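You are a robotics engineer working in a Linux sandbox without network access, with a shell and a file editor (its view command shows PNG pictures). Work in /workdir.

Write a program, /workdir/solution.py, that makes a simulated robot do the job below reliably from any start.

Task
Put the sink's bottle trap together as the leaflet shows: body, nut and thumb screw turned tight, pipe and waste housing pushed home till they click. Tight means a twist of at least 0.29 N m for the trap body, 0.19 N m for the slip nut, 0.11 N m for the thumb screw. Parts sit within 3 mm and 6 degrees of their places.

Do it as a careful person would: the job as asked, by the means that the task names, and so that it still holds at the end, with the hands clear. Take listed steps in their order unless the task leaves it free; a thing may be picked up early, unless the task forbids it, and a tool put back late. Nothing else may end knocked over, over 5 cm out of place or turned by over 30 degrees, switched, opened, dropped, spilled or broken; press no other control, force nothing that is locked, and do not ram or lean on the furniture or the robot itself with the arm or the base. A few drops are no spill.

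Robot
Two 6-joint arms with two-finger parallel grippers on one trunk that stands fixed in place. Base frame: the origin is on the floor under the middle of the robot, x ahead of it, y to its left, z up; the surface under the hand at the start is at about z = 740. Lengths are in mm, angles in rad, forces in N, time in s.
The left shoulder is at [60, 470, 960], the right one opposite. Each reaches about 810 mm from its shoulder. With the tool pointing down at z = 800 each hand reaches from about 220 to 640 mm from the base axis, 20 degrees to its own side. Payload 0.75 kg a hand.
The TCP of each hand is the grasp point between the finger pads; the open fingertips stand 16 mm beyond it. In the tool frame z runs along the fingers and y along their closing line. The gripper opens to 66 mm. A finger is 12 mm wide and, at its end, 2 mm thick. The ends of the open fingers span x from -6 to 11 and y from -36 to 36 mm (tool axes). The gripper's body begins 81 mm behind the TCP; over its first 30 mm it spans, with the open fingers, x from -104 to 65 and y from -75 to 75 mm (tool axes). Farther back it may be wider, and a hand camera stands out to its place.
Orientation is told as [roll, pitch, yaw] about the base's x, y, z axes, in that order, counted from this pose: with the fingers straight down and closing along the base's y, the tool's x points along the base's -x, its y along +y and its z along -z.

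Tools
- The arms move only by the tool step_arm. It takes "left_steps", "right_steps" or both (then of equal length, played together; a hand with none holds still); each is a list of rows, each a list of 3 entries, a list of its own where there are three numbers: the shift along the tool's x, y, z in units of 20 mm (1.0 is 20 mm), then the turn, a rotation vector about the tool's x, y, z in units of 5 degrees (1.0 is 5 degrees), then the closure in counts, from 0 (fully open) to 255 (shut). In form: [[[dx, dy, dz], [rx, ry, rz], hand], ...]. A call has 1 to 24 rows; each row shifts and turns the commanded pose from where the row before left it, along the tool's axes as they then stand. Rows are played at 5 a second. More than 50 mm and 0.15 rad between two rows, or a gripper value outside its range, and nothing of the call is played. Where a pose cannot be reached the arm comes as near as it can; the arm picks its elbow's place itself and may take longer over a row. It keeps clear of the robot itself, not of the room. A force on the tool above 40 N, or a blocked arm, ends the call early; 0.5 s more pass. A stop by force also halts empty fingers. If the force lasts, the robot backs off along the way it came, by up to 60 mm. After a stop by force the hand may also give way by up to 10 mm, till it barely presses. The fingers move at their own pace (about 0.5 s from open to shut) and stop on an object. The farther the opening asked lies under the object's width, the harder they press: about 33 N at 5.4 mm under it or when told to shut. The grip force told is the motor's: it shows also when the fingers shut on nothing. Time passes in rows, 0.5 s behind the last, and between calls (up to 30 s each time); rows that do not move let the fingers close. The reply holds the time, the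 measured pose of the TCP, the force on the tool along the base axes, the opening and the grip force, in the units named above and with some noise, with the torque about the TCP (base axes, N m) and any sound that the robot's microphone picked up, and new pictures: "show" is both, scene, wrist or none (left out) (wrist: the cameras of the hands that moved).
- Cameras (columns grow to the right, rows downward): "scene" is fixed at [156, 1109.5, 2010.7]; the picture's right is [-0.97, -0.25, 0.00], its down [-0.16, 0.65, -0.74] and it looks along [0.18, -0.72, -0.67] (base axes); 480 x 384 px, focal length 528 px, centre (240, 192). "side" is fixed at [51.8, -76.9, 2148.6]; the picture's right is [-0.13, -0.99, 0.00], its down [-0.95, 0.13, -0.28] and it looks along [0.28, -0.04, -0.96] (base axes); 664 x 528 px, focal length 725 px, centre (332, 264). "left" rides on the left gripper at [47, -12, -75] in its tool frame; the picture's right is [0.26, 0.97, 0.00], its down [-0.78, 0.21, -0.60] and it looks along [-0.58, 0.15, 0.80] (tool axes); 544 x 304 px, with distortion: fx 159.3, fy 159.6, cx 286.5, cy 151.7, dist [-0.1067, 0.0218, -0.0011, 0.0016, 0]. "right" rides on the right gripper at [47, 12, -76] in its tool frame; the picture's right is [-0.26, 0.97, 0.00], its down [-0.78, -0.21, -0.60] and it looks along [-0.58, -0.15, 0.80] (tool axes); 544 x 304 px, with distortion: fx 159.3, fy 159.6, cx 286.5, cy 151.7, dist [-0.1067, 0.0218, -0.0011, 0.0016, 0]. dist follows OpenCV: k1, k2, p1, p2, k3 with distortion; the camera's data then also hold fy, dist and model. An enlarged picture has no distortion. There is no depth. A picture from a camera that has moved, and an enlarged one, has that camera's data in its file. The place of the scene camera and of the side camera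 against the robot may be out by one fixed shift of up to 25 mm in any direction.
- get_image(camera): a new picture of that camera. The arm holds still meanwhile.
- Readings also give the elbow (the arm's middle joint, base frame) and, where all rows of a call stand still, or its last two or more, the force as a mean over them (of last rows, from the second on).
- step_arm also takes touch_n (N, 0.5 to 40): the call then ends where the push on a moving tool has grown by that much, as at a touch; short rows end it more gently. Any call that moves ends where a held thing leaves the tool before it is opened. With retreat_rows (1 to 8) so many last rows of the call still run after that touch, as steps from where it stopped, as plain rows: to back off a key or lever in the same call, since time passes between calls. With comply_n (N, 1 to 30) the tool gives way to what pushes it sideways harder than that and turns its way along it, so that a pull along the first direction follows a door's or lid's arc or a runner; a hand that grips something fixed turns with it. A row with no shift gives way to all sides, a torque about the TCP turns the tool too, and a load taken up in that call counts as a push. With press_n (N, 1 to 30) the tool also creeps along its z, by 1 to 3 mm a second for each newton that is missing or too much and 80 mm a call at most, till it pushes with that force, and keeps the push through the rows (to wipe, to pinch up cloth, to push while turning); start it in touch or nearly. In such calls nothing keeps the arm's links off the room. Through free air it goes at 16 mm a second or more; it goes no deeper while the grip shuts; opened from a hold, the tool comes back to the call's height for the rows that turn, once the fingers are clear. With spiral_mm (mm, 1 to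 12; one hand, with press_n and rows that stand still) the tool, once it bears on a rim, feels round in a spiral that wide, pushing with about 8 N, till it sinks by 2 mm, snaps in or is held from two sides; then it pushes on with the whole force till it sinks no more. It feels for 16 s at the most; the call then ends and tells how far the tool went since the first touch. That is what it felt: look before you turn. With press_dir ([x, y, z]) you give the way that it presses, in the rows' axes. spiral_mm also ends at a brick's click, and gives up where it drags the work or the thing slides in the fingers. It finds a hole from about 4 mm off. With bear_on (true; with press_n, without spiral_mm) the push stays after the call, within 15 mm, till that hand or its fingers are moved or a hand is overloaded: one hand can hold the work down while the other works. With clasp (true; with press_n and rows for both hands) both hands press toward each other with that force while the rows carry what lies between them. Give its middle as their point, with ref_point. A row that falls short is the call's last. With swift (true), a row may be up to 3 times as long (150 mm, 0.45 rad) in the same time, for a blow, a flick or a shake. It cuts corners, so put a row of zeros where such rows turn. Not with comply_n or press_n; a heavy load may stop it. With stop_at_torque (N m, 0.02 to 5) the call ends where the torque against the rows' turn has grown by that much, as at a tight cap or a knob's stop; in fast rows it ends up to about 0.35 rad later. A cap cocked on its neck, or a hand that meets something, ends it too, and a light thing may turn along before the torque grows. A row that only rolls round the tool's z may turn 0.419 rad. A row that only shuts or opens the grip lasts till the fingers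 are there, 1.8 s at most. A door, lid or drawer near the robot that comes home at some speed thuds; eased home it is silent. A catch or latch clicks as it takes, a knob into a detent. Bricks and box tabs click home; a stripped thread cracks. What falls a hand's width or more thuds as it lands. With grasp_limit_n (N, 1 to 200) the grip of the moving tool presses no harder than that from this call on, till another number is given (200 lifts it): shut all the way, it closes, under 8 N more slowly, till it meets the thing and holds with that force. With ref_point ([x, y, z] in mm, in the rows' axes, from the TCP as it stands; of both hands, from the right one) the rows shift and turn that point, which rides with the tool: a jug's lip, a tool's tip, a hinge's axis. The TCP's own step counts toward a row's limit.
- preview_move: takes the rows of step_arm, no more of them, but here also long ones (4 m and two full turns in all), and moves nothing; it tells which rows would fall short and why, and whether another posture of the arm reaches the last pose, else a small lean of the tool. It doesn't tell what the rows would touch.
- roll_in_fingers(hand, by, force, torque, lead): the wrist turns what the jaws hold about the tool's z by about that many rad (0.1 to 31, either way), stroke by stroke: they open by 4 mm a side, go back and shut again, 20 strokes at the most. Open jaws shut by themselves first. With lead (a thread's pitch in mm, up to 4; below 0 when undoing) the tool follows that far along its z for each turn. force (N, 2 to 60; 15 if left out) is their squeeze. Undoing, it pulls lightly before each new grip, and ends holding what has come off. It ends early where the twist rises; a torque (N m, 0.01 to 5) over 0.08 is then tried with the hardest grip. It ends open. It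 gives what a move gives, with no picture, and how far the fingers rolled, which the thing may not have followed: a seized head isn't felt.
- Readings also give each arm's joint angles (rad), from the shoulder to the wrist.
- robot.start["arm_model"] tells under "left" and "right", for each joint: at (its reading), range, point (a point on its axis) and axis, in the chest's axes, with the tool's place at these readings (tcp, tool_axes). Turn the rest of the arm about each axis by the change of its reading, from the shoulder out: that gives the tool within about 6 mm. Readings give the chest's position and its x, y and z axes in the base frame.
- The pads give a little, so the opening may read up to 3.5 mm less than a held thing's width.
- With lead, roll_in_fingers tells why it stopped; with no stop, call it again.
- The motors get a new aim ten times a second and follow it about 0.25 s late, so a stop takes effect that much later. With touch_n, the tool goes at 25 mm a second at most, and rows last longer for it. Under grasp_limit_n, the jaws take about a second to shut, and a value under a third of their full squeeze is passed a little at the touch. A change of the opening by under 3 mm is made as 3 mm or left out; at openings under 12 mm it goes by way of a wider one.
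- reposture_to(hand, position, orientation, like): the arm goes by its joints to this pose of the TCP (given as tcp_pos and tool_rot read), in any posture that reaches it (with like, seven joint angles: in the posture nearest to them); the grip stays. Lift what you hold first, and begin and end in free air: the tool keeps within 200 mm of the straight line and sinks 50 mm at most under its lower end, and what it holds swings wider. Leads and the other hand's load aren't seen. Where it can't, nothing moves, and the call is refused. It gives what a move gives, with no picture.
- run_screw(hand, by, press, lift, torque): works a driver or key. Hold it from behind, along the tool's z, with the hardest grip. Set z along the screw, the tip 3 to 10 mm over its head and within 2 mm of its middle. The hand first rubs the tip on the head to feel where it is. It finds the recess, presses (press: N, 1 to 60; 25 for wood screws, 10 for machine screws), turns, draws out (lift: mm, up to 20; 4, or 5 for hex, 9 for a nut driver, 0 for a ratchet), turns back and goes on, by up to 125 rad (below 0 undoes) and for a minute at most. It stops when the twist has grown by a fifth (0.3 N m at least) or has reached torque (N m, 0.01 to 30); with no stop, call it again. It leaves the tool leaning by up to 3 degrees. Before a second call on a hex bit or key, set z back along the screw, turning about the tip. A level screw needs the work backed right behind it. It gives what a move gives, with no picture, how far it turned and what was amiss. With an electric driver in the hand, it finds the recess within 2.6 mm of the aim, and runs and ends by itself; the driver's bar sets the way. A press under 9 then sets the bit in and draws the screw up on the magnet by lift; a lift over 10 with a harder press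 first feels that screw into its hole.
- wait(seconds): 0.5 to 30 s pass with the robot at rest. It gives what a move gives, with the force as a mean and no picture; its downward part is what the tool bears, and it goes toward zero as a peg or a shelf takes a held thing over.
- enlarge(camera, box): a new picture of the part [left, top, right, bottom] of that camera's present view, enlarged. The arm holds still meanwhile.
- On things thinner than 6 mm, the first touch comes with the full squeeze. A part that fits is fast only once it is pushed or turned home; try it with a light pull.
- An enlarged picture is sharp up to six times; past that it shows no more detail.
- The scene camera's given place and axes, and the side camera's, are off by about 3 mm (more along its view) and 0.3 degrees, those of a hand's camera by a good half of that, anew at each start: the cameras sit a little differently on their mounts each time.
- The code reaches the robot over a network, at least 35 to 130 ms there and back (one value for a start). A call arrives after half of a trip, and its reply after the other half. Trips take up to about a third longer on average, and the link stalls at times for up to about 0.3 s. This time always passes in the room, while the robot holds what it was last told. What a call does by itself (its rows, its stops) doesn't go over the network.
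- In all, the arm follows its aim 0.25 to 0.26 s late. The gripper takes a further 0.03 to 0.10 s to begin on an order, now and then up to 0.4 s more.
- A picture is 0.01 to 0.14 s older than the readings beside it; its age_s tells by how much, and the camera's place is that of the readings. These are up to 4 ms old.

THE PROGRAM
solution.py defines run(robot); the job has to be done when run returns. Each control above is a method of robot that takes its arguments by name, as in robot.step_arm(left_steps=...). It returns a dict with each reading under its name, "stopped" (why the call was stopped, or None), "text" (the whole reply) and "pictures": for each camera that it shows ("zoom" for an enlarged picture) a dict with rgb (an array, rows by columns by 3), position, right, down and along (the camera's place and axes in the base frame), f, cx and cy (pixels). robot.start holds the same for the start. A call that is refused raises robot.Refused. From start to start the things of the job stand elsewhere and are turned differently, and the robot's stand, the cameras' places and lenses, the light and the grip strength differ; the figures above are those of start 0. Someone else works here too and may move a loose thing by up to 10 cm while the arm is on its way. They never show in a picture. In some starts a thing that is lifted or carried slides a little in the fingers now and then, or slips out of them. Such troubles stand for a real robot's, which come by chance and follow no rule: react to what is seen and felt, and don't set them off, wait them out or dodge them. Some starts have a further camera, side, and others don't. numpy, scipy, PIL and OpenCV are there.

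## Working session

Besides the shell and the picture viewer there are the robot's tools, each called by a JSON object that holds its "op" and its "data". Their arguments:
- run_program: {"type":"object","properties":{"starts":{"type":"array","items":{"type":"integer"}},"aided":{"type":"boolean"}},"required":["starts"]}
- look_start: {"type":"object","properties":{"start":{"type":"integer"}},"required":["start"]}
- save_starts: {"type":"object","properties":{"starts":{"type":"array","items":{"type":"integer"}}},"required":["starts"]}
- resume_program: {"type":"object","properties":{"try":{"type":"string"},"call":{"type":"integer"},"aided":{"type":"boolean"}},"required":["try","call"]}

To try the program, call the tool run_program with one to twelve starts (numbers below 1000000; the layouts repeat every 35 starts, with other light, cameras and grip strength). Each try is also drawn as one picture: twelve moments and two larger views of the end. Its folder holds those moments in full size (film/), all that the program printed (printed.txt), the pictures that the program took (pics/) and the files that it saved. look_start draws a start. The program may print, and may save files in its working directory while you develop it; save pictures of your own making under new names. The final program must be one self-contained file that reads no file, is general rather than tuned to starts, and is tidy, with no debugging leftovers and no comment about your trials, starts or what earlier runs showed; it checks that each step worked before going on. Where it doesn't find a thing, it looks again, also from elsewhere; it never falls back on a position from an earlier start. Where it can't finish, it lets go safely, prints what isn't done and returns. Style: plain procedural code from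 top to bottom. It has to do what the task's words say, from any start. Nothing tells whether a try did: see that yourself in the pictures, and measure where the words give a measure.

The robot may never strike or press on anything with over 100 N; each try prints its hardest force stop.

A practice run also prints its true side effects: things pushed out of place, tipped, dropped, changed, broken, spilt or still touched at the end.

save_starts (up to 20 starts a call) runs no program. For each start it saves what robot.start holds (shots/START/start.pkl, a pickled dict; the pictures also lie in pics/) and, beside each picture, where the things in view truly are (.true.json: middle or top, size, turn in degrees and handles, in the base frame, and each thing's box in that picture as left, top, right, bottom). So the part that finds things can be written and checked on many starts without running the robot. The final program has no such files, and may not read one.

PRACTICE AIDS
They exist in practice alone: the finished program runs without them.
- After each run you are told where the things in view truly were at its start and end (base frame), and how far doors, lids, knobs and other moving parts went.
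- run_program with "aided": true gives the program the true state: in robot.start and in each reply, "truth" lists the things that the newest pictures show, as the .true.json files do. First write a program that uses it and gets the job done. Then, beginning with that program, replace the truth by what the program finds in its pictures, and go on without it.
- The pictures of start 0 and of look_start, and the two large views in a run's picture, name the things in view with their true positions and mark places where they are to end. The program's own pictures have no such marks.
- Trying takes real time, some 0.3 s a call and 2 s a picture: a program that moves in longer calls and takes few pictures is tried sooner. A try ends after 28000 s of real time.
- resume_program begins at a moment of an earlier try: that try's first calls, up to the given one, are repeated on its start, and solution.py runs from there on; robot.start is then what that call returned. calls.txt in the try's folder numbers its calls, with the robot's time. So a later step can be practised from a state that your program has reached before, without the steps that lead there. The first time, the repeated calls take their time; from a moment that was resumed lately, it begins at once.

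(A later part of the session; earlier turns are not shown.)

```bash
cd /workdir && cat src/1_geometry.py src/2_parts.py
```

```text
"""Puts the bottle trap together in the leaflet's order.

The hand cameras find the parts by fitting their outlines. Every fit also refines a model of
each arm's own errors, so that the arms can be steered by their joint readings.
Lengths are in mm, angles in rad, poses are 4x4 matrices.
"""
import itertools
from types import SimpleNamespace as Record

import cv2
import numpy as np
from numpy.linalg import norm
from scipy.spatial import ConvexHull
from scipy.spatial.transform import Rotation

# ---------------------------------------------------------------- geometry

X, Y, Z = np.eye(3)
PI = np.pi


def rot(vector):
    return cv2.Rodrigues(np.array(vector, float))[0]


def rotvec(matrix):
    return cv2.Rodrigues(np.array(matrix[:3, :3]))[0].ravel()


def frame(turn=np.eye(3), place=(0, 0, 0)):
    pose = np.eye(4)
    pose[:3, :3], pose[:3, 3] = turn, place
    return pose


def shift(vector):
    return frame(place=vector)


def inv(pose):
    return frame(pose[:3, :3].T, -pose[:3, 3] @ pose[:3, :3])


def apply(pose, points):
    return np.asarray(points) @ pose[:3, :3].T + pose[:3, 3]


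def unit(vector):
    return vector / (norm(vector, axis=-1, keepdims=True) + 1e-12)


def skew(v):
    return np.array([[0, -v[2], v[1]], [v[2], 0, -v[0]], [-v[1], v[0], 0]])


def angle(a, b):
    return np.arccos(np.clip(unit(a) @ unit(b), -1, 1))


def swing(a, b):
    """The shortest turn that takes direction a to b."""
    return rot(unit(np.cross(a, b)) * angle(a, b))


def heading(yaw):
    return np.array([np.cos(yaw), np.sin(yaw), 0])


def twisted(pose, twist, about):
    """The pose shifted by twist[:3] and turned by twist[3:] about a point."""
    turn = rot(twist[3:])
    return frame(turn, about + twist[:3] - turn @ about) @ pose


def twist_to(a, b):
    """The twist about pose a's origin that leads to pose b."""
    return np.r_[b[:3, 3] - a[:3, 3], rotvec(b @ inv(a))]


def between(a, b, count):
    """So many poses that lead evenly from a to b."""
    return [twisted(a, twist_to(a, b) * (k + 1) / count, a[:3, 3]) for k in range(count)]


def carry_twist(source, target):
    """Maps a twist about one point to the same motion told about another point."""
    matrix = np.eye(6)
    matrix[:3, 3:] = skew(source - target)
    return matrix


def turn_twist(turn):
    matrix = np.zeros((6, 6))
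    matrix[:3, :3] = matrix[3:, 3:] = turn
    return matrix


def pointing(yaw, tilt=0.0, spin=0.0):
    """Tool axes: fingers down, then raised by tilt toward yaw, then rolled by spin."""
    return rot(Z * yaw) @ rot(Y * (PI - tilt)) @ rot(Z * spin)


# ---------------------------------------------------------------- the arms

HANDS = ("left", "right")
HELPER, WORKER = HANDS
OTHER = {"left": "right", "right": "left"}
SIDE = {"left": 1, "right": -1}
SHOULDER = {hand: np.array([60.0, 470 * SIDE[hand], 960]) for hand in HANDS}
JOINT_AXES = (2, 1, 1, 2, 1, 2)
JOINT_SIGNS = {"left": np.array([-1, 1, 1, -1, 1, -1]), "right": np.ones(6)}
LINKS = np.array([[0, 0, 0], [59.55, 0, 300], [0, 0, 0], [0, 0, 300], [0, 0, 0], [0, 0, 199.75]])
JOINT_LOW = np.array([-3.0, -1.75, 0.42, -2.95, -1.75, -3.0])
JOINT_HIGH = np.array([3.0, 1.20, 3.05, 2.95, 2.15, 3.0])

# An arm's errors: joint offsets, shift and turn of its foot, shift and turn of its camera.
ERROR_SPREAD = np.tile([.02, .015, .015, .04, .02, .04] + [3] * 3 + [.01] * 3 + [2] * 3 + [.008] * 3, 2)
ERROR_SLOT = {"left": slice(0, 18), "right": slice(18, 36)}

state = Record()


def chain(hand, joints):
    """The tool's pose by the motors' readings, and each joint's axis and place."""
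    turn, place, axes, places = np.eye(3), SHOULDER[hand], [], []
    for value, axis, link in zip(joints, JOINT_AXES, LINKS):
        axes.append(turn[:, axis])
        places.append(place)
        turn = turn @ rot((X, Y, Z)[axis] * value)
        place = place + turn @ link
    return frame(turn, place), np.array(axes), np.array(places)


def read_pose(hand, joints):
    return chain(hand, joints)[0]


def jacobian(hand, joints):
    pose, axes, places = chain(hand, joints)
    return np.vstack([np.cross(axes, pose[:3, 3] - places).T, axes.T])


def read_joints(hand, pose):
    """The joints at which the motors would read this pose; None out of reach. For level fingers the wrist bends up."""
    wrist = apply(pose, -LINKS[5]) - SHOULDER[hand]
    upper, fore, crank = norm(LINKS[1]), norm(LINKS[3]), np.arctan2(LINKS[1, 0], LINKS[1, 2])
    cosine = (wrist @ wrist - upper ** 2 - fore ** 2) / (2 * upper * fore)
    if abs(cosine) > 1:
        return None
    bend = np.arccos(cosine)
    waist = np.arctan2(wrist[1], wrist[0])
    lean = np.arctan2(norm(wrist[:2]), wrist[2]) - np.arctan2(fore * np.sin(bend), upper + fore * cosine)
    m = (rot(Z * waist) @ rot(Y * (lean + bend))).T @ pose[:3, :3]
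    sign = 1 if pose[2, 2] < -.33 else -1
    return np.array([waist, lean - crank, bend + crank, np.arctan2(sign * m[1, 2], sign * m[0, 2]),
                     sign * np.arccos(np.clip(m[2, 2], -1, 1)), np.arctan2(sign * m[2, 1], -sign * m[2, 0])])


def joints_near(hand, joints, pose, hold):
    """The joints that read this pose, found from close ones; hold weighs keeping to those."""
    now, scale = read_pose(hand, joints), np.repeat([1 / 200, 1], 3)
    miss = np.r_[pose[:3, 3] - now[:3, 3], rotvec(pose @ inv(now))] * scale
    system = np.vstack([jacobian(hand, joints) * scale[:, None], hold * np.eye(6)])
    return joints + np.linalg.lstsq(system, np.r_[miss, np.zeros(6)], rcond=None)[0]


def foot_pose(hand):
    return twisted(np.eye(4), state.errors[ERROR_SLOT[hand]][6:12], SHOULDER[hand])


def tool_pose(hand, joints=None):
    """Where the tool truly is at these joint readings."""
    joints = state.joints[hand] if joints is None else joints
    return foot_pose(hand) @ read_pose(hand, joints + state.errors[ERROR_SLOT[hand]][:6])


def joints_for(hand, pose):
    """The joint readings that truly put the tool at this pose; None where there are none."""
    joints = read_joints(hand, inv(foot_pose(hand)) @ pose)
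    if joints is None:
        return None
    joints = joints - state.errors[ERROR_SLOT[hand]][:6]
    return joints if (joints > JOINT_LOW).all() and (joints < JOINT_HIGH).all() and abs(joints[4]) > .25 else None


def camera_mount(hand):
    mount = state.mount[hand]
    return twisted(mount, state.errors[ERROR_SLOT[hand]][12:], mount[:3, 3])


def bearing(hand, place):
    return np.arctan2(place[1] - SHOULDER[hand][1], place[0] - SHOULDER[hand][0])


def reach(hand, place):
    return norm((place - SHOULDER[hand])[:2])


# ---------------------------------------------------------------- the parts' shapes

TABLE_TOP, BOARD_TOP = 740.0, 752.0

# Sections of the round parts: radius, height, and whether that corner shows as an edge
# (-1: neither it nor the side that follows is a real outline).
PROFILES = {
    "bowl": [(0, 0, 0), (26, 0, 1), (26, 27, 0), (29, 27, 1), (29, 30, 1), (24.3, 30, 0), (24.3, 41.2, 1),
             (23, 43, 1), (20.9, 43, 1), (20.9, 3, 0), (0, 3, 0)],
    "seal": [(25, 0, 0), (28.5, 0, 1), (28.5, 3, 1), (25, 3, 1)],
    "body": [(25.4, 0, 1), (28.5, 0, 1), (28.5, 14.2, 1), (27.8, 14.2, 0), (27.7, 59.7, 1), (25.6, 61.7, 1),
             (23.1, 61.7, 0), (23.1, 78, 1), (20.7, 78, 1), (20.7, 75.7, 0), (16.4, 75.7, 1), (16.4, 58, 0),
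             (24.7, 58, 0)],
    "washer": [(16.4, 0, 0), (20.5, 0, 1), (20.5, 6, 1), (17.5, 6, 1), (16.4, 5, 1)],
    "nut": [(24.2, 0, 1), (27.5, 0, 1), (27.5, 18, 1), (26.5, 19, 0), (18, 19, 1), (16.4, 18, 0), (16.4, 16, 1),
            (24.2, 16, 0)],
    "pipe": [(13, 0, 1), (15, 0, 1), (16, 1.2, 1), (16, 67, 0), (19, 67, 1), (19, 71, 1), (16, 71, 0),
             (16, 83.8, 1), (15, 85, 1), (13, 85, 1)],
    "housing": [(16.7, 0, 0), (19.8, 0, 1), (19.8, 18.4, 0), (28.5, 27, 1), (28.5, 36, 1), (21.2, 36, 0),
                (21.2, 38, 1), (20.4, 39, 1), (18.2, 39, 1), (18.2, 20, 0)],
    "gasket": [(22, 0, 1), (28.5, 0, 1), (28.5, 4, 1), (22, 4, 1)],
    "strainer": [(3.8, 0, 0), (17, 0, 1), (17, 9.5, 0), (29, 9.5, 1), (29, 11, 0), (28.2, 12, 1), (16.4, 12, 1),
                 (15.6, 11, 0), (15.6, 2, 0), (3.8, 2, 1)],
    "screw": [(0, 0, 0), (2, 0, 1), (3, 1, 0), (3, 14, 0), (7, 14, 1), (7, 25, 0), (12, 25, 1), (12, 36.2, 1),
              (11, 37, 1), (0, 37, 0)],
    "block": [(3.7, 0, 0), (15, 0, -1), (15, 16, 0), (3.7, 16, 1)],
    **{ring + " peg": [(0, 0, 0), (radius, 0, 0), (radius, 12, 0), (radius - 1, 13, 1), (0, 13, 0)]
       for ring, radius in (("seal", 23.6), ("washer", 15.3), ("gasket", 20.8))},
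}
FIXTURES = {"seal peg": (-60, 130), "washer peg": (-60, 220), "gasket peg": (-60, -130), "block": (-10, -310)}
BOARD_HALF, TABLE_HALF = np.array([170, 380]), 640
OUTLET = [(12.4, 20, 0), (16.1, 20, 0), (16.1, 51.6, 1), (12.4, 51.6, 1)]
BOSS = [(3, 20, 0), (7, 20, -1), (7, 28, 1), (3.3, 28, 1)]


def make_shape(pieces, lines=()):
    """Round pieces, each with its pose in the shape's frame, and straight edges."""
    pieces = [(np.array(profile, float), pose) for profile, pose in pieces]
    rims = [apply(pose, [r * heading(yaw) + z * Z for r, z, _ in profile for yaw in np.arange(16) * PI / 8])
            for profile, pose in pieces]
    points = np.vstack(rims + [np.array(line) for line in lines])
    hull = points[ConvexHull(points).vertices]
    middle = Z * (hull[:, 2].min() + hull[:, 2].max()) / 2
    drums = [(inv(pose), np.array([(max(a[0], b[0]), a[1], b[1]) for a, b in zip(profile, profile[1:]) if b[1] > a[1]]))
             for profile, pose in pieces]
    return Record(pieces=pieces, lines=lines, hull=hull, drums=drums, middle=middle, height=hull[:, 2].max(),
                  size=norm(hull - middle, axis=1).max())


def part_shape(name):
    pieces, lines = [(PROFILES[name], np.eye(4))], []
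    if name == "body":
        pieces.append((OUTLET, frame(rot(Y * PI / 2), Z * 37.7)))
    if name == "housing":
        pieces.append((BOSS, np.eye(4)))
    if name == "block":
        corners = [21.2 * heading(PI / 4 + k * PI / 2) + 16 * Z for k in range(5)]
        lines = list(zip(corners, corners[1:]))
    return make_shape(pieces, lines)


SHAPES = {name: part_shape(name) for name in PROFILES}


def ray_hits(shape, origins, ways):
    """How far along each ray it crosses the shape's faces (nan for a miss)."""
    found = []
    for profile, pose in shape.pieces:
        a, b = profile[:, :2], np.roll(profile[:, :2], -1, 0)
        flat = a[:, 1] == b[:, 1]
        slope = (b[:, 0] - a[:, 0]) / np.where(flat, 1, b[:, 1] - a[:, 1])
        px, py, pz = apply(inv(pose), origins).T[:, :, None]
        dx, dy, dz = (ways @ pose[:3, :3]).T[:, :, None]
        r0, r1 = a[:, 0] + slope * (pz - a[:, 1]), slope * dz
        qa, qb, qc = dx * dx + dy * dy - r1 * r1, px * dx + py * dy - r0 * r1, px * px + py * py - r0 * r0
        with np.errstate(all="ignore"):
            root = np.sqrt(qb * qb - qa * qc)
            for t in ((root - qb) / qa, (-root - qb) / qa):
                z = pz + t * dz
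                found.append(np.where(~flat & ((z - a[:, 1]) * (z - b[:, 1]) <= 0), t, np.nan))
            t = (a[flat, 1] - pz) / dz
            r = np.hypot(px + t * dx, py + t * dy)
            found.append(np.where((r - a[flat, 0]) * (r - b[flat, 0]) <= 0, t, np.nan))
    return np.hstack(found)


def piece_edges(profile, eye, gap):
    """Rows of point, direction and outward normal along a round piece's rims and flanks."""
    sides = np.roll(profile[:, :2], -1, 0) - profile[:, :2]
    lengths = norm(sides, axis=1)
    normals = np.c_[sides[:, 1], -sides[:, 0]] / lengths[:, None]
    rows = []
    for i, (r, z, shows) in enumerate(profile):
        if shows > 0:
            count = max(12, int(2 * PI * r / gap))
            yaw = np.arange(count) * 2 * PI / count
            out = np.stack([np.cos(yaw), np.sin(yaw), 0 * yaw], 1)
            corner = normals[i] + normals[i - 1]
            rows.append(np.stack([r * out + z * Z, out @ skew(-Z), corner[0] * out + corner[1] * Z], 1))
        if shows >= 0 and normals[i, 0] > .3 and lengths[i] > 1.2:
            cosine = (r - normals[i, 1] / normals[i, 0] * (eye[2] - z)) / (norm(eye[:2]) + 1e-9)
            for sign in (1, -1) if abs(cosine) < 1 else ():
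                out = heading(np.arctan2(eye[1], eye[0]) + sign * np.arccos(cosine))
                along = sides[i, 0] * out + sides[i, 1] * Z
                count = max(1, int(lengths[i] / gap))
                flank = np.tile([r * out + z * Z, along / lengths[i], normals[i, 0] * out + normals[i, 1] * Z],
                                (count, 1, 1))
                flank[:, 0] += (np.arange(count)[:, None] + .5) / count * along
                rows.append(flank)
    return np.concatenate(rows)


def outline(shape, pose, gap):
    """The edges that a camera sees of a shape at this pose in its frame: points, directions, weights."""
    eye = inv(pose)[:3, 3]
    rows = []
    for profile, place in shape.pieces:
        rows.append(piece_edges(profile, apply(inv(place), eye), gap) @ place[:3, :3].T)
        rows[-1][:, 0] += place[:3, 3]
    for a, b in shape.lines:
        rows.append([[point, unit(b - a), Z] for point in np.linspace(a, b, int(norm(b - a) / gap))])
    points, ways, normals = np.concatenate(rows).transpose(1, 0, 2)
    hits = ray_hits(shape, points + .03 * normals, unit(eye - points))
    seen = ~(hits > 0).any(1)
    weights = np.where(~(hits < 0).any(1), 1, np.where((hits > -1.5).any(1), .4, .8))
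    return apply(pose, points[seen]), ways[seen] @ pose[:3, :3].T, weights[seen]


# A finger's corners in the tool frame, y counted outward from its pad.
FINGER = np.array([(x, y, z) for xs, ys, z in (((-6, 8), (0, 3), 16), ((-19, 19), (2, 28), -40), ((-21, 21), (0, 42), -70))
                   for x in xs for y in ys], float)


def finger_points(width):
    """Points on the outside of each finger, the closer together the nearer its tip."""
    rims = [np.vstack([rim, (rim[:2] + rim[2:]) / 2]) for rim in FINGER.reshape(3, 4, 3)]
    points = np.vstack([rims[0] + (rims[1] - rims[0]) * part for part in (0, .07, .15, .25, .35, .5, .7, 1)] + rims[2:])
    return [(points + Y * width / 2) * [1, sign, 1] - .7 * Y for sign in (1, -1)]


# ---------------------------------------------------------------- where things are

def new_thing(name, pose, spread, hand=None):
    """A belief about a part's pose: in the room, or in the tool frame of the hand that holds it."""
    shape = state.shapes[name]
    spread = np.array(spread, float)
    return Record(name=name, shape=shape, hand=hand, guess=pose, spread=spread, twist=np.zeros(6), sightings=[],
                  pivot=12 * Z if hand else apply(pose, shape.middle), gain=np.zeros((6, 36)), cov=np.diag(spread ** 2))


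def own_pose(thing):
    return twisted(thing.guess, thing.twist, thing.pivot)


def pose_of(thing):
    return tool_pose(thing.hand) @ own_pose(thing) if thing.hand else own_pose(thing)


def middle_of(thing):
    return apply(pose_of(thing), thing.shape.middle)


def arm_effect(hand, joints, point):
    """How a point that rides on the tool moves with the arm's joint and foot errors."""
    _, axes, places = chain(hand, joints + state.errors[ERROR_SLOT[hand]][:6])
    return np.hstack([np.vstack([np.cross(axes, point - places).T, axes.T]), carry_twist(SHOULDER[hand], point)])


def expected_view(thing, view):
    """The thing's pose in a camera's frame, and how that depends on the arms' errors and its own."""
    tool = tool_pose(view.hand, view.joints[view.hand])
    camera = tool @ camera_mount(view.hand)
    parent = tool_pose(thing.hand, view.joints[thing.hand]) if thing.hand else np.eye(4)
    pose = parent @ own_pose(thing)
    middle = apply(pose, thing.shape.middle)
    by_arms = np.zeros((6, 36))
    by_arms[:, ERROR_SLOT[view.hand]] = -np.hstack([arm_effect(view.hand, view.joints[view.hand], middle),
                                                    carry_twist(camera[:3, 3], middle) @ turn_twist(tool[:3, :3])])
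    if thing.hand:
        by_arms[:, ERROR_SLOT[thing.hand]][:, :12] += arm_effect(thing.hand, view.joints[thing.hand], middle)
    by_own = carry_twist(apply(parent, thing.pivot + thing.twist[:3]), middle) @ turn_twist(parent[:3, :3])
    to_camera = turn_twist(camera[:3, :3].T)
    return inv(camera) @ pose, to_camera @ by_arms, to_camera @ by_own


def pose_gap(shape, a, b):
    """The twist about the shape's middle that leads from pose b to pose a."""
    return np.r_[apply(a, shape.middle) - apply(b, shape.middle), rotvec(a @ inv(b))]


def adjust(rounds=2):
    """Fits the arms' errors and the things' poses to all sightings so far."""
    for _ in range(rounds):
        normal, pull = np.diag(ERROR_SPREAD ** -2), -state.errors / ERROR_SPREAD ** 2
        for thing in state.sighted:
            block, side = np.zeros((42, 42)), np.zeros(42)
            for sighting in thing.sightings:
                pose, by_arms, by_own = expected_view(thing, sighting)
                miss = sighting.offset - pose_gap(thing.shape, pose, sighting.pose)
                sighting.misfit = miss @ sighting.weight @ miss
                effect = np.hstack([by_arms, by_own])
                weighed = effect.T @ sighting.weight / (1 + sighting.age * sighting.misfit / 20)
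                block += weighed @ effect
                side += weighed @ miss
                sighting.age = 1
            thing.cov = np.linalg.inv(block[36:, 36:] + np.diag(thing.spread ** -2))
            thing.gain = thing.cov @ block[36:, :36]
            step = thing.cov @ (side[36:] - thing.twist / thing.spread ** 2)
            thing.twist = thing.twist + step
            normal += block[:36, :36] - block[:36, 36:] @ thing.gain
            pull += side[:36] - block[:36, 36:] @ step
        state.errors_cov = np.linalg.inv(normal)
        step = state.errors_cov @ pull
        state.errors = state.errors + step
        for thing in state.sighted:
            thing.twist = thing.twist - thing.gain @ step


def add_sighting(thing, sighting):
    if not thing.sightings:
        state.sighted.append(thing)
        if not thing.hand:  # Where on the table a part was expected tells nothing about the arms.
            thing.spread[:2] = 30
    thing.sightings.append(sighting)
    adjust()
```

```bash
cd /workdir && cat src/3a_vision.py src/3b_finding.py
```

```text
# ---------------------------------------------------------------- pictures

def picture_pose(picture):
    return frame(rot(rotvec(np.c_[picture["right"], picture["down"], picture["along"]])), picture["position"])


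def snapshot(hand, box):
    """An enlarged picture of a hand camera, with the arms' joints at that moment."""
    picture = state.robot.enlarge(camera=hand, box=[int(v) for v in box])["pictures"]["zoom"]
    state.joints[hand] = joints_near(hand, state.joints[hand], picture_pose(picture) @ inv(state.mount[hand]), .03)
    return Record(hand=hand, joints=dict(state.joints), widths=dict(state.width), rgb=np.asarray(picture["rgb"]),
                  f=picture["f"], centre=np.array([picture["cx"], picture["cy"]]), maps={})


def box_around(hand, points):
    """The part of a hand camera's picture that holds these points of the room."""
    lens = state.lens[hand]
    seen = apply(inv(tool_pose(hand) @ camera_mount(hand)), points)
    flat = np.clip(seen[:, :2] / np.maximum(seen[:, 2:], 10), -2, 2)
    r2 = (flat ** 2).sum(1, keepdims=True)
    pixels = lens["f"] * flat * (1 + lens["dist"][0] * r2 + lens["dist"][1] * r2 ** 2) + [lens["cx"], lens["cy"]]
    size = np.array(np.shape(lens["rgb"])[1::-1])
    span = size * np.clip((np.ptp(pixels, axis=0) / size).max(), 1 / 6, 1)
    corner = np.clip((pixels.min(0) + pixels.max(0) - span) / 2, 0, size - span)
    return np.r_[corner, corner + span]


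def project(view, points):
    return view.f * points[..., :2] / points[..., 2:] + view.centre


def edge_normals(view, points, ways):
    along = unit(project(view, points + .1 * ways) - project(view, points))
    return np.c_[along[:, 1], -along[:, 0]]


def pixel_effect(view, points, normals, about):
    """How far each point's image moves along its normal for a twist of the thing."""
    push = view.f / points[:, 2:] * np.c_[normals, -(normals * points[:, :2]).sum(1) / points[:, 2]]
    return np.c_[push, np.cross(points - about, push)]


def in_picture(view, points):
    pixels = project(view, points)
    return ((pixels > 2) & (pixels < np.array(view.rgb.shape[1::-1]) - 3)).all(1) & (points[:, 2] > 10)


def in_glare(view, points):
    """Which points fall where sunlight has burnt the picture out."""
    if "glare" not in view.maps:
        view.maps["glare"] = cv2.erode(view.rgb.min(2), np.ones((7, 7))) > 238
    columns, rows = np.round(project(view, points)).astype(int).T
    return view.maps["glare"][rows, columns]


def unhidden(view, points, others=()):
    """Which points (camera frame) are not behind a finger, the other arm or another thing."""
    to_camera = inv(tool_pose(view.hand, view.joints[view.hand]) @ camera_mount(view.hand))
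    free = np.ones(len(points), bool)
    for hand in HANDS:
        for corners in finger_points(view.widths[hand]):
            planes = ConvexHull(apply(to_camera @ tool_pose(hand, view.joints[hand]), corners)).equations
            slope = points @ planes[:, :3].T + 1e-9
            cut = (1.2 - planes[:, 3]) / slope
            free &= np.where(slope < 0, cut, 0).max(1) > np.where(slope > 0, cut, 1).min(1)
    centres, radii = arm_balls(OTHER[view.hand], view.joints[OTHER[view.hand]], 0)
    centres, ways = apply(to_camera, centres[radii > 10]), unit(points)
    along = np.clip(ways @ centres.T, 0, norm(points, axis=1, keepdims=True))
    free &= (norm(along[..., None] * ways[:, None] - centres, axis=2) > radii[radii > 10]).all(1)
    for other in others:
        pose = expected_view(other, view)[0]
        middle = apply(pose, other.shape.middle)
        if len(points) and norm(np.cross(ways, middle), axis=1).min() < other.shape.size:
            hits = ray_hits(other.shape, apply(inv(pose), points), -ways @ pose[:3, :3])
            free &= ~((hits > 1) & (hits < norm(points, axis=1, keepdims=True))).any(1)
    return free


PAD = 200


def edge_maps(view, scale):
    """The picture's edges at a smaller scale, one padded map for each of twelve directions."""
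    if scale not in view.maps:
        small = cv2.resize(view.rgb, None, fx=scale, fy=scale, interpolation=cv2.INTER_AREA)
        small = cv2.GaussianBlur(small.astype(np.float32), (0, 0), .6)
        gx, gy = cv2.Scharr(small, -1, 1, 0) / 32, cv2.Scharr(small, -1, 0, 1) / 32
        a, b = (gx * gx - gy * gy).sum(2), (2 * gx * gy).sum(2)
        strength = np.hypot(a, b) / (.35 + small.mean(2) / 150) ** 2
        strength, way = strength / (strength + 36), np.arctan2(b, a)
        maps = [strength * (np.maximum(np.cos(way - k * PI / 6), 0) ** 4 - .15) for k in range(12)]
        view.maps[scale] = np.array([np.pad(cv2.GaussianBlur(m, (0, 0), 1), PAD) for m in maps], np.float32)
    return view.maps[scale]


def shift_scores(view, scale, points, ways, weights, radius):
    """How well an outline matches the picture's edges at each shift up to radius (scaled pixels)."""
    maps = edge_maps(view, scale)
    windows = np.lib.stride_tricks.sliding_window_view(maps, (2 * radius + 1,) * 2, axis=(1, 2))
    normals = edge_normals(view, points, ways)
    way = np.round(np.arctan2(normals[:, 1], normals[:, 0]) * 12 / PI).astype(int) % 12
    corner = np.round((project(view, points) + .5) * scale - .5).astype(int) + PAD - radius
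    corner = np.clip(corner, 0, np.array(windows.shape[2:0:-1]) - 1)
    return np.tensordot(weights.astype(np.float32), windows[way, corner[:, 1], corner[:, 0]], 1) / weights.sum()


def clear_outline(view, shape, pose, gap, others):
    points, ways, weights = outline(shape, pose, gap)
    keep = in_picture(view, points) & unhidden(view, points, others)
    keep[keep] = ~in_glare(view, points[keep])
    return points[keep], ways[keep], weights[keep], weights[keep].sum() / weights.sum()


def rough_fit(view, shape, pose, cov, others):
    """Searches the poses that the belief allows for the one whose outline matches best."""
    middle = apply(pose, shape.middle)
    points, ways, weights, _ = clear_outline(view, shape, pose, 2.5, others)
    if len(points) < 12:
        return pose
    scale = min(1.0, round(1.4 * middle[2] / view.f, 2))
    effect = scale * np.array([pixel_effect(view, points, np.tile(n, (len(points), 1)), middle) for n in np.eye(2)])
    slide = effect.mean(1)
    slide_cov = slide @ cov @ slide.T + .01 * np.eye(2)
    per_slide = cov @ slide.T @ np.linalg.inv(slide_cov)
    rest = np.linalg.cholesky(cov - per_slide @ slide @ cov + 1e-10 * np.eye(6))
    across = scale * pixel_effect(view, points, edge_normals(view, points, ways), middle)
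    _, sizes, modes = np.linalg.svd(across @ rest / np.sqrt(len(points)), full_matrices=False)
    radius = int(np.clip(3 * np.sqrt(slide_cov.diagonal().max()), 1, 70))
    slides = np.stack(np.meshgrid(*[np.arange(-radius, radius + 1)] * 2), -1)
    penalty = ((slides @ np.linalg.inv(slide_cov)) * slides).sum(2)
    counts = [min(int(2.2 * size + .3), most) for size, most in zip(sizes, (5, 2, 1))]
    best = (-np.inf, pose)
    for amounts in itertools.product(*[np.arange(-n, n + 1) * 2.6 / (n + .5) for n in counts]):
        twist = rest @ (amounts @ modes[:3])
        move = twisted(np.eye(4), twist, middle)
        scores = shift_scores(view, scale, apply(move, points), ways @ move[:3, :3].T, weights, radius)
        scores = scores - .004 * (penalty + np.dot(amounts, amounts))
        if scores.max() > best[0]:
            best = (scores.max(), twisted(pose, twist + per_slide @ slides.reshape(-1, 2)[scores.argmax()], middle))
    return best[1]


def edges_across(image, pixels, normals, span):
    """The four strongest edges on a line across each outline point: offsets and strengths."""
    steps = np.arange(-span - 1.5, span + 1.6, .5)
    colours = 0
    for aside in (-1.5, 0, 1.5):
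        start = pixels + aside * np.c_[-normals[:, 1], normals[:, 0]]
        at = (start[:, None] + steps[:, None] * normals[:, None]).astype(np.float32)
        colours = colours + cv2.remap(image, at[..., 0], at[..., 1], cv2.INTER_CUBIC, borderMode=cv2.BORDER_REPLICATE) / 3
    contrast = norm(colours[:, 2:] - colours[:, :-2], axis=2) / (.35 + colours[:, 1:-1].mean(2) / 150)
    a, b, c = contrast[:, :-2], contrast[:, 1:-1], contrast[:, 2:]
    peaks = np.where((b > a) & (b >= c), b, 0)
    offsets = steps[2:-2] + np.clip(.25 * (a - c) / np.minimum(a - 2 * b + c, -1e-6), -1, 1)
    order = np.argsort(-peaks, 1)[:, :4]
    return np.take_along_axis(offsets, order, 1), np.take_along_axis(peaks, order, 1)


def ring_colour(view, ring, pose, others):
    """The share of a ring's wall that shows its colour. By its edges alone, any round rim passes for a ring."""
    radius = ring.shape.pieces[0][0][:2, 0].mean()
    points = apply(pose, [radius * heading(yaw) + ring.shape.middle for yaw in np.arange(60) * PI / 30])
    points = points[in_picture(view, points) & unhidden(view, points, others)]
    columns, rows = np.round(project(view, points)).astype(int).T
    return (coloured_like(ring.name, view.hand, view.rgb)[rows, columns].sum() + 1) / (len(points) + 1)


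def match(view, thing, others=()):
    """Fits the thing's outline to a picture. The result's support is the share of it found as edges."""
    shape = thing.shape
    expected, by_arms, by_own = expected_view(thing, view)
    by_arms = by_arms - by_own @ thing.gain
    sight = apply(expected, shape.middle)
    noise = np.diag([.12] * 3 + [.012] * 3) ** 2
    noise[:3, :3] += np.outer(sight, sight) * (.2 / shape.size) ** 2
    cov = by_arms @ state.errors_cov @ by_arms.T + by_own @ thing.cov @ by_own.T + 4 * noise
    belief = np.linalg.inv(cov)
    pose = rough_fit(view, shape, expected, cov, others)
    if norm(pose_gap(shape, pose, expected) * np.repeat([1, shape.size], 3)) > 4:
        pose = rough_fit(view, shape, pose, np.linalg.inv(belief + np.diag([.1] * 3 + [100] * 3)), others)
    image = cv2.GaussianBlur(view.rgb.astype(np.float32), (0, 0), .7)
    zoom = view.f / sight[2]
    result = Record(hand=view.hand, joints=view.joints, support=0, share=0, age=0, pose=pose, surprise=0)
    for slack in (.6 * zoom + .5, .3 * zoom + .6, .15 * zoom + .6, .05 * zoom + .65, .05 * zoom + .65):
        points, ways, weights, result.share = clear_outline(view, shape, pose, 1, others)
        if len(points) < 30:
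            return result
        middle = apply(pose, shape.middle)
        normals = edge_normals(view, points, ways)
        offsets, strengths = edges_across(image, project(view, points), normals, int(3 * slack + 2))
        quality = strengths ** 2 / (strengths ** 2 + 36) * np.sqrt(strengths / (strengths[:, :1] + 1e-6))
        effect = pixel_effect(view, points, normals, middle)
        moved, twist = pose_gap(shape, pose, expected), np.zeros(6)
        for _ in range(8):
            odds = quality * np.exp(-.5 * ((offsets - (effect @ twist)[:, None]) / slack) ** 2)
            odds *= weights[:, None] / (odds.sum(1, keepdims=True) + .15)
            normal, pull = effect.T * odds.sum(1) @ effect / 4, effect.T @ (odds * offsets).sum(1) / 4
            twist = np.linalg.solve(normal + belief, pull - belief @ moved)
        result.pose, pose = pose, twisted(pose, twist, middle)
    result.offset = np.linalg.solve(normal + np.diag([1e-4] * 3 + [1] * 3), pull)
    result.weight = np.linalg.solve(np.eye(6) + normal @ noise, normal)
    by_direction = np.linalg.solve(normals.T * weights @ normals + np.eye(2), normals.T * odds.sum(1) @ normals)
    result.support = min(odds.sum() / weights.sum(), np.linalg.eigvals(by_direction).real.min() + .1)
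    if thing.name in RINGS:
        result.support = min(result.support, ring_colour(view, thing, pose, others) + .1)
    result.surprise = (moved + twist) @ belief @ (moved + twist)
    return result


# ---------------------------------------------------------------- finding parts in a picture

# The leans of its axis (degrees) at which a part comes to rest; the first is how it is laid out.
RESTS = {"bowl": (0, 180, 84), "seal": (0, 18), "body": (91, 0, 180), "washer": (0, 23), "nut": (0, 180, 90),
         "pipe": (87.4, 0, 180), "housing": (0, 180, 72, 90), "gasket": (0, 18), "strainer": (0, 180, 38, 160),
         "screw": (90, 180, 68)}
RINGS = ("seal", "washer", "gasket")
PEG_HEIGHT = 10.0


def resting_poses(shape, lean, level):
    """The part's poses at rest over the origin, in steps of yaw."""
    outlet = max((pose[:2, 2] for _, pose in shape.pieces), key=norm)
    steps, rolls = max(1, int(max(shape.size, 32) * np.sin(lean))), [0]
    if norm(outlet) > .5 and steps > 1:
        rolls = np.array([1.31, -1.31]) - np.arctan2(outlet[1], outlet[0])
    elif norm(outlet) > .5:
        steps = 30
    for roll in rolls:
        for yaw in np.arange(steps) * 2 * PI / steps:
            turn = rot(Z * yaw) @ rot(Y * lean) @ rot(Z * roll)
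            yield frame(turn, np.r_[-(turn @ shape.middle)[:2], level - (shape.hull @ turn[2]).min()])


def from_above(view):
    """The picture redrawn as if its camera looked straight down, at two pixels to the mm."""
    camera = tool_pose(view.hand, view.joints[view.hand]) @ camera_mount(view.hand)
    above = frame(pointing(0), camera[:3, 3])
    height = camera[2, 3] - BOARD_TOP - 15
    lens = np.array([[view.f, 0, view.centre[0]], [0, view.f, view.centre[1]], [0, 0, 1]])
    warp = np.diag([2 * height, 2 * height, 1]) @ (inv(above) @ camera)[:3, :3] @ np.linalg.inv(lens)
    rows, columns = view.rgb.shape[:2]
    corners = np.array([[0, 0, 1], [columns, 0, 1], [0, rows, 1], [columns, rows, 1]]) @ warp.T
    corners = np.clip(corners[:, :2] / np.maximum(corners[:, 2:], .05), -1000, 1000)
    low = corners.min(0)
    warp = np.array([[1, 0, -low[0]], [0, 1, -low[1]], [0, 0, 1]]) @ warp
    rgb = cv2.warpPerspective(view.rgb, warp, (np.ptp(corners, axis=0) + 9).astype(int).tolist(),
                              borderMode=cv2.BORDER_REPLICATE)
    return Record(rgb=rgb, f=2 * height, centre=-low, maps={}, pose=above, to_view=inv(camera) @ above)


def busy_spots(view, top):
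    """Places on the table where edges of many directions meet, as they do on a part."""
    maps = np.maximum(edge_maps(top, .35)[:, PAD:-PAD, PAD:-PAD], 0)
    busy = np.sort([cv2.GaussianBlur(m, (0, 0), 13) for m in maps], axis=0)[:8].mean(0)
    rows, columns = np.nonzero((busy == cv2.dilate(busy, np.ones((25, 25)))) & (busy > .0025))
    points = np.c_[np.c_[columns, rows] / .35 - top.centre, np.full(len(rows), top.f)] / 2
    seen = apply(top.to_view, points)
    spots = apply(top.pose, points)[in_picture(view, seen) & unhidden(view, seen)]
    return spots[(spots[:, 0] > 170) & (spots[:, 0] < 780) & (np.abs(spots[:, 1]) < 680)]


def tints(rgb):
    """Redness and yellowness of colours, free of their brightness."""
    light = np.log(rgb + 8.0)
    return light[..., :2] - light[..., 1:]


def wood_tint(views):
    """The board's tint in a camera, by which that camera's colour cast is allowed for."""
    tint = tints(np.array([view.rgb[::4, ::4] for view in views])).reshape(-1, 2)
    warmth = tint @ [.5, .85]
    return np.median(tint[warmth > np.percentile(warmth, 90) - .2], 0)


def coloured_like(name, hand, rgb):
    """Which of these pixels have the colour of the part or of paper."""
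    red, yellow = np.moveaxis(tints(rgb) - state.wood[hand], -1, 0)
    cool, crimson = -(1.05 * red + 1.75 * yellow), red - .55 * yellow
    light, burnt = np.log(rgb.mean(-1) + 8), rgb.min(-1) > 225
    if name == "seal":
        return (light < np.percentile(light, 65) - .55) & (cool < 1.9) & (crimson < .2)
    if name == "washer":
        return cool > 1.9
    if name == "gasket":
        return crimson > .17
    if name == "screw":
        return (yellow > .15) & (crimson < -.13)
    if name == "paper":
        return (np.abs(cool - .95) < .3) & (np.abs(crimson) < .07) & ~burnt
    return (cool > .55) & (cool < 2) & (crimson < .17) | burnt


def colour_match(name, view, shape, pose):
    """From 0 to 1: the part's colour inside its outline, none in its bore, and no leaflet round it."""
    middle = apply(pose, shape.middle)
    across = unit(np.cross(middle, X))
    grid = np.linspace(-1.3, 1.3, 27) * shape.size
    points = (middle + grid[:, None, None] * across + grid[:, None] * unit(np.cross(middle, across))).reshape(-1, 3)
    points = points[in_picture(view, points) & unhidden(view, points)]
    inside = np.isfinite(ray_hits(shape, apply(inv(pose), points), unit(points) @ pose[:3, :3])).any(1)
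    pixels = np.round(project(view, points)).astype(int)
    sides = ConvexHull(project(view, apply(pose, shape.hull))).equations
    outside = (pixels @ sides[:, :2].T + sides[:, 2]).max(1) > -1
    if inside.sum() < 5 or outside.sum() < 5:
        return 0
    rgb = view.rgb[pixels[:, 1], pixels[:, 0]]
    like = coloured_like(name, view.hand, rgb)
    bore = ~inside & ~outside
    merit = like[inside].mean() * (1 - .6 * like[bore].sum() / (bore.sum() + 15))
    return merit * (1 - .8 * coloured_like("paper", view.hand, rgb)[outside].mean())


def best_rests(top, name, lean, spot):
    """The few resting poses near a spot whose outlines match the edges best, with their scores."""
    shape = state.shapes[name]
    scale, radius = (.35, 26) if shape.size > 25 else (.6, 40)
    scored = []
    for pose in resting_poses(shape, np.radians(lean), BOARD_TOP + PEG_HEIGHT * (name in state.on_pegs)):
        pose = inv(top.pose) @ shift(spot * [1, 1, 0]) @ pose
        scores = shift_scores(top, scale, *outline(shape, pose, shape.size / 10), radius)
        row, column = np.unravel_index(scores.argmax(), scores.shape)
        scored.append((scores.max(), shift(np.r_[column - radius, row - radius, 0] / (2 * scale)) @ pose))
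    return sorted(scored, key=lambda pair: -pair[0])[:3]


def candidates(view, wanted, spots=None):
    """Likely poses in one picture for the wanted parts, {name: leans}, at given spots or anywhere."""
    top = from_above(view)
    spots = busy_spots(view, top) if spots is None else spots
    found = []
    for name, leans in wanted.items():
        shape = state.shapes[name]
        colour = cv2.blur(coloured_like(name, view.hand, top.rgb[::4, ::4]).astype(np.float32), (35, 35))
        bests = []
        for spot, lean in itertools.product(spots, leans):
            pixel = project(top, apply(inv(top.pose), spot)).astype(int) // 4
            column, row = np.clip(pixel, 0, np.array(colour.shape[::-1]) - 1)
            if colour[row, column] > (.15 if shape.size > 40 else .015):
                bests += [(score * colour_match(name, view, shape, top.to_view @ pose), top.pose @ pose)
                          for score, pose in best_rests(top, name, lean, spot)]
        for score, pose in sorted(bests, key=lambda pair: -pair[0])[:5 + len(leans) // 3]:
            sway = .03 if len(leans) < 5 else .1
            thing = new_thing(name, pose, [3, 3, 6, sway, sway, .12])
            _, by_arms, by_own = expected_view(thing, view)
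            thing.gain = np.linalg.solve(by_own, by_arms)
            sighting = match(view, thing) if score > .03 else None
            if sighting and sighting.share > .5:
                seen = top.pose @ inv(top.to_view) @ sighting.pose
                merit = sighting.support ** 2 * colour_match(name, view, shape, sighting.pose) * sighting.share ** .3
                found.append(Record(name=name, pose=seen, place=apply(seen, shape.middle), merit=merit, sighting=sighting))
    view.maps = {}
    return sorted(found, key=lambda candidate: -candidate.merit)
```

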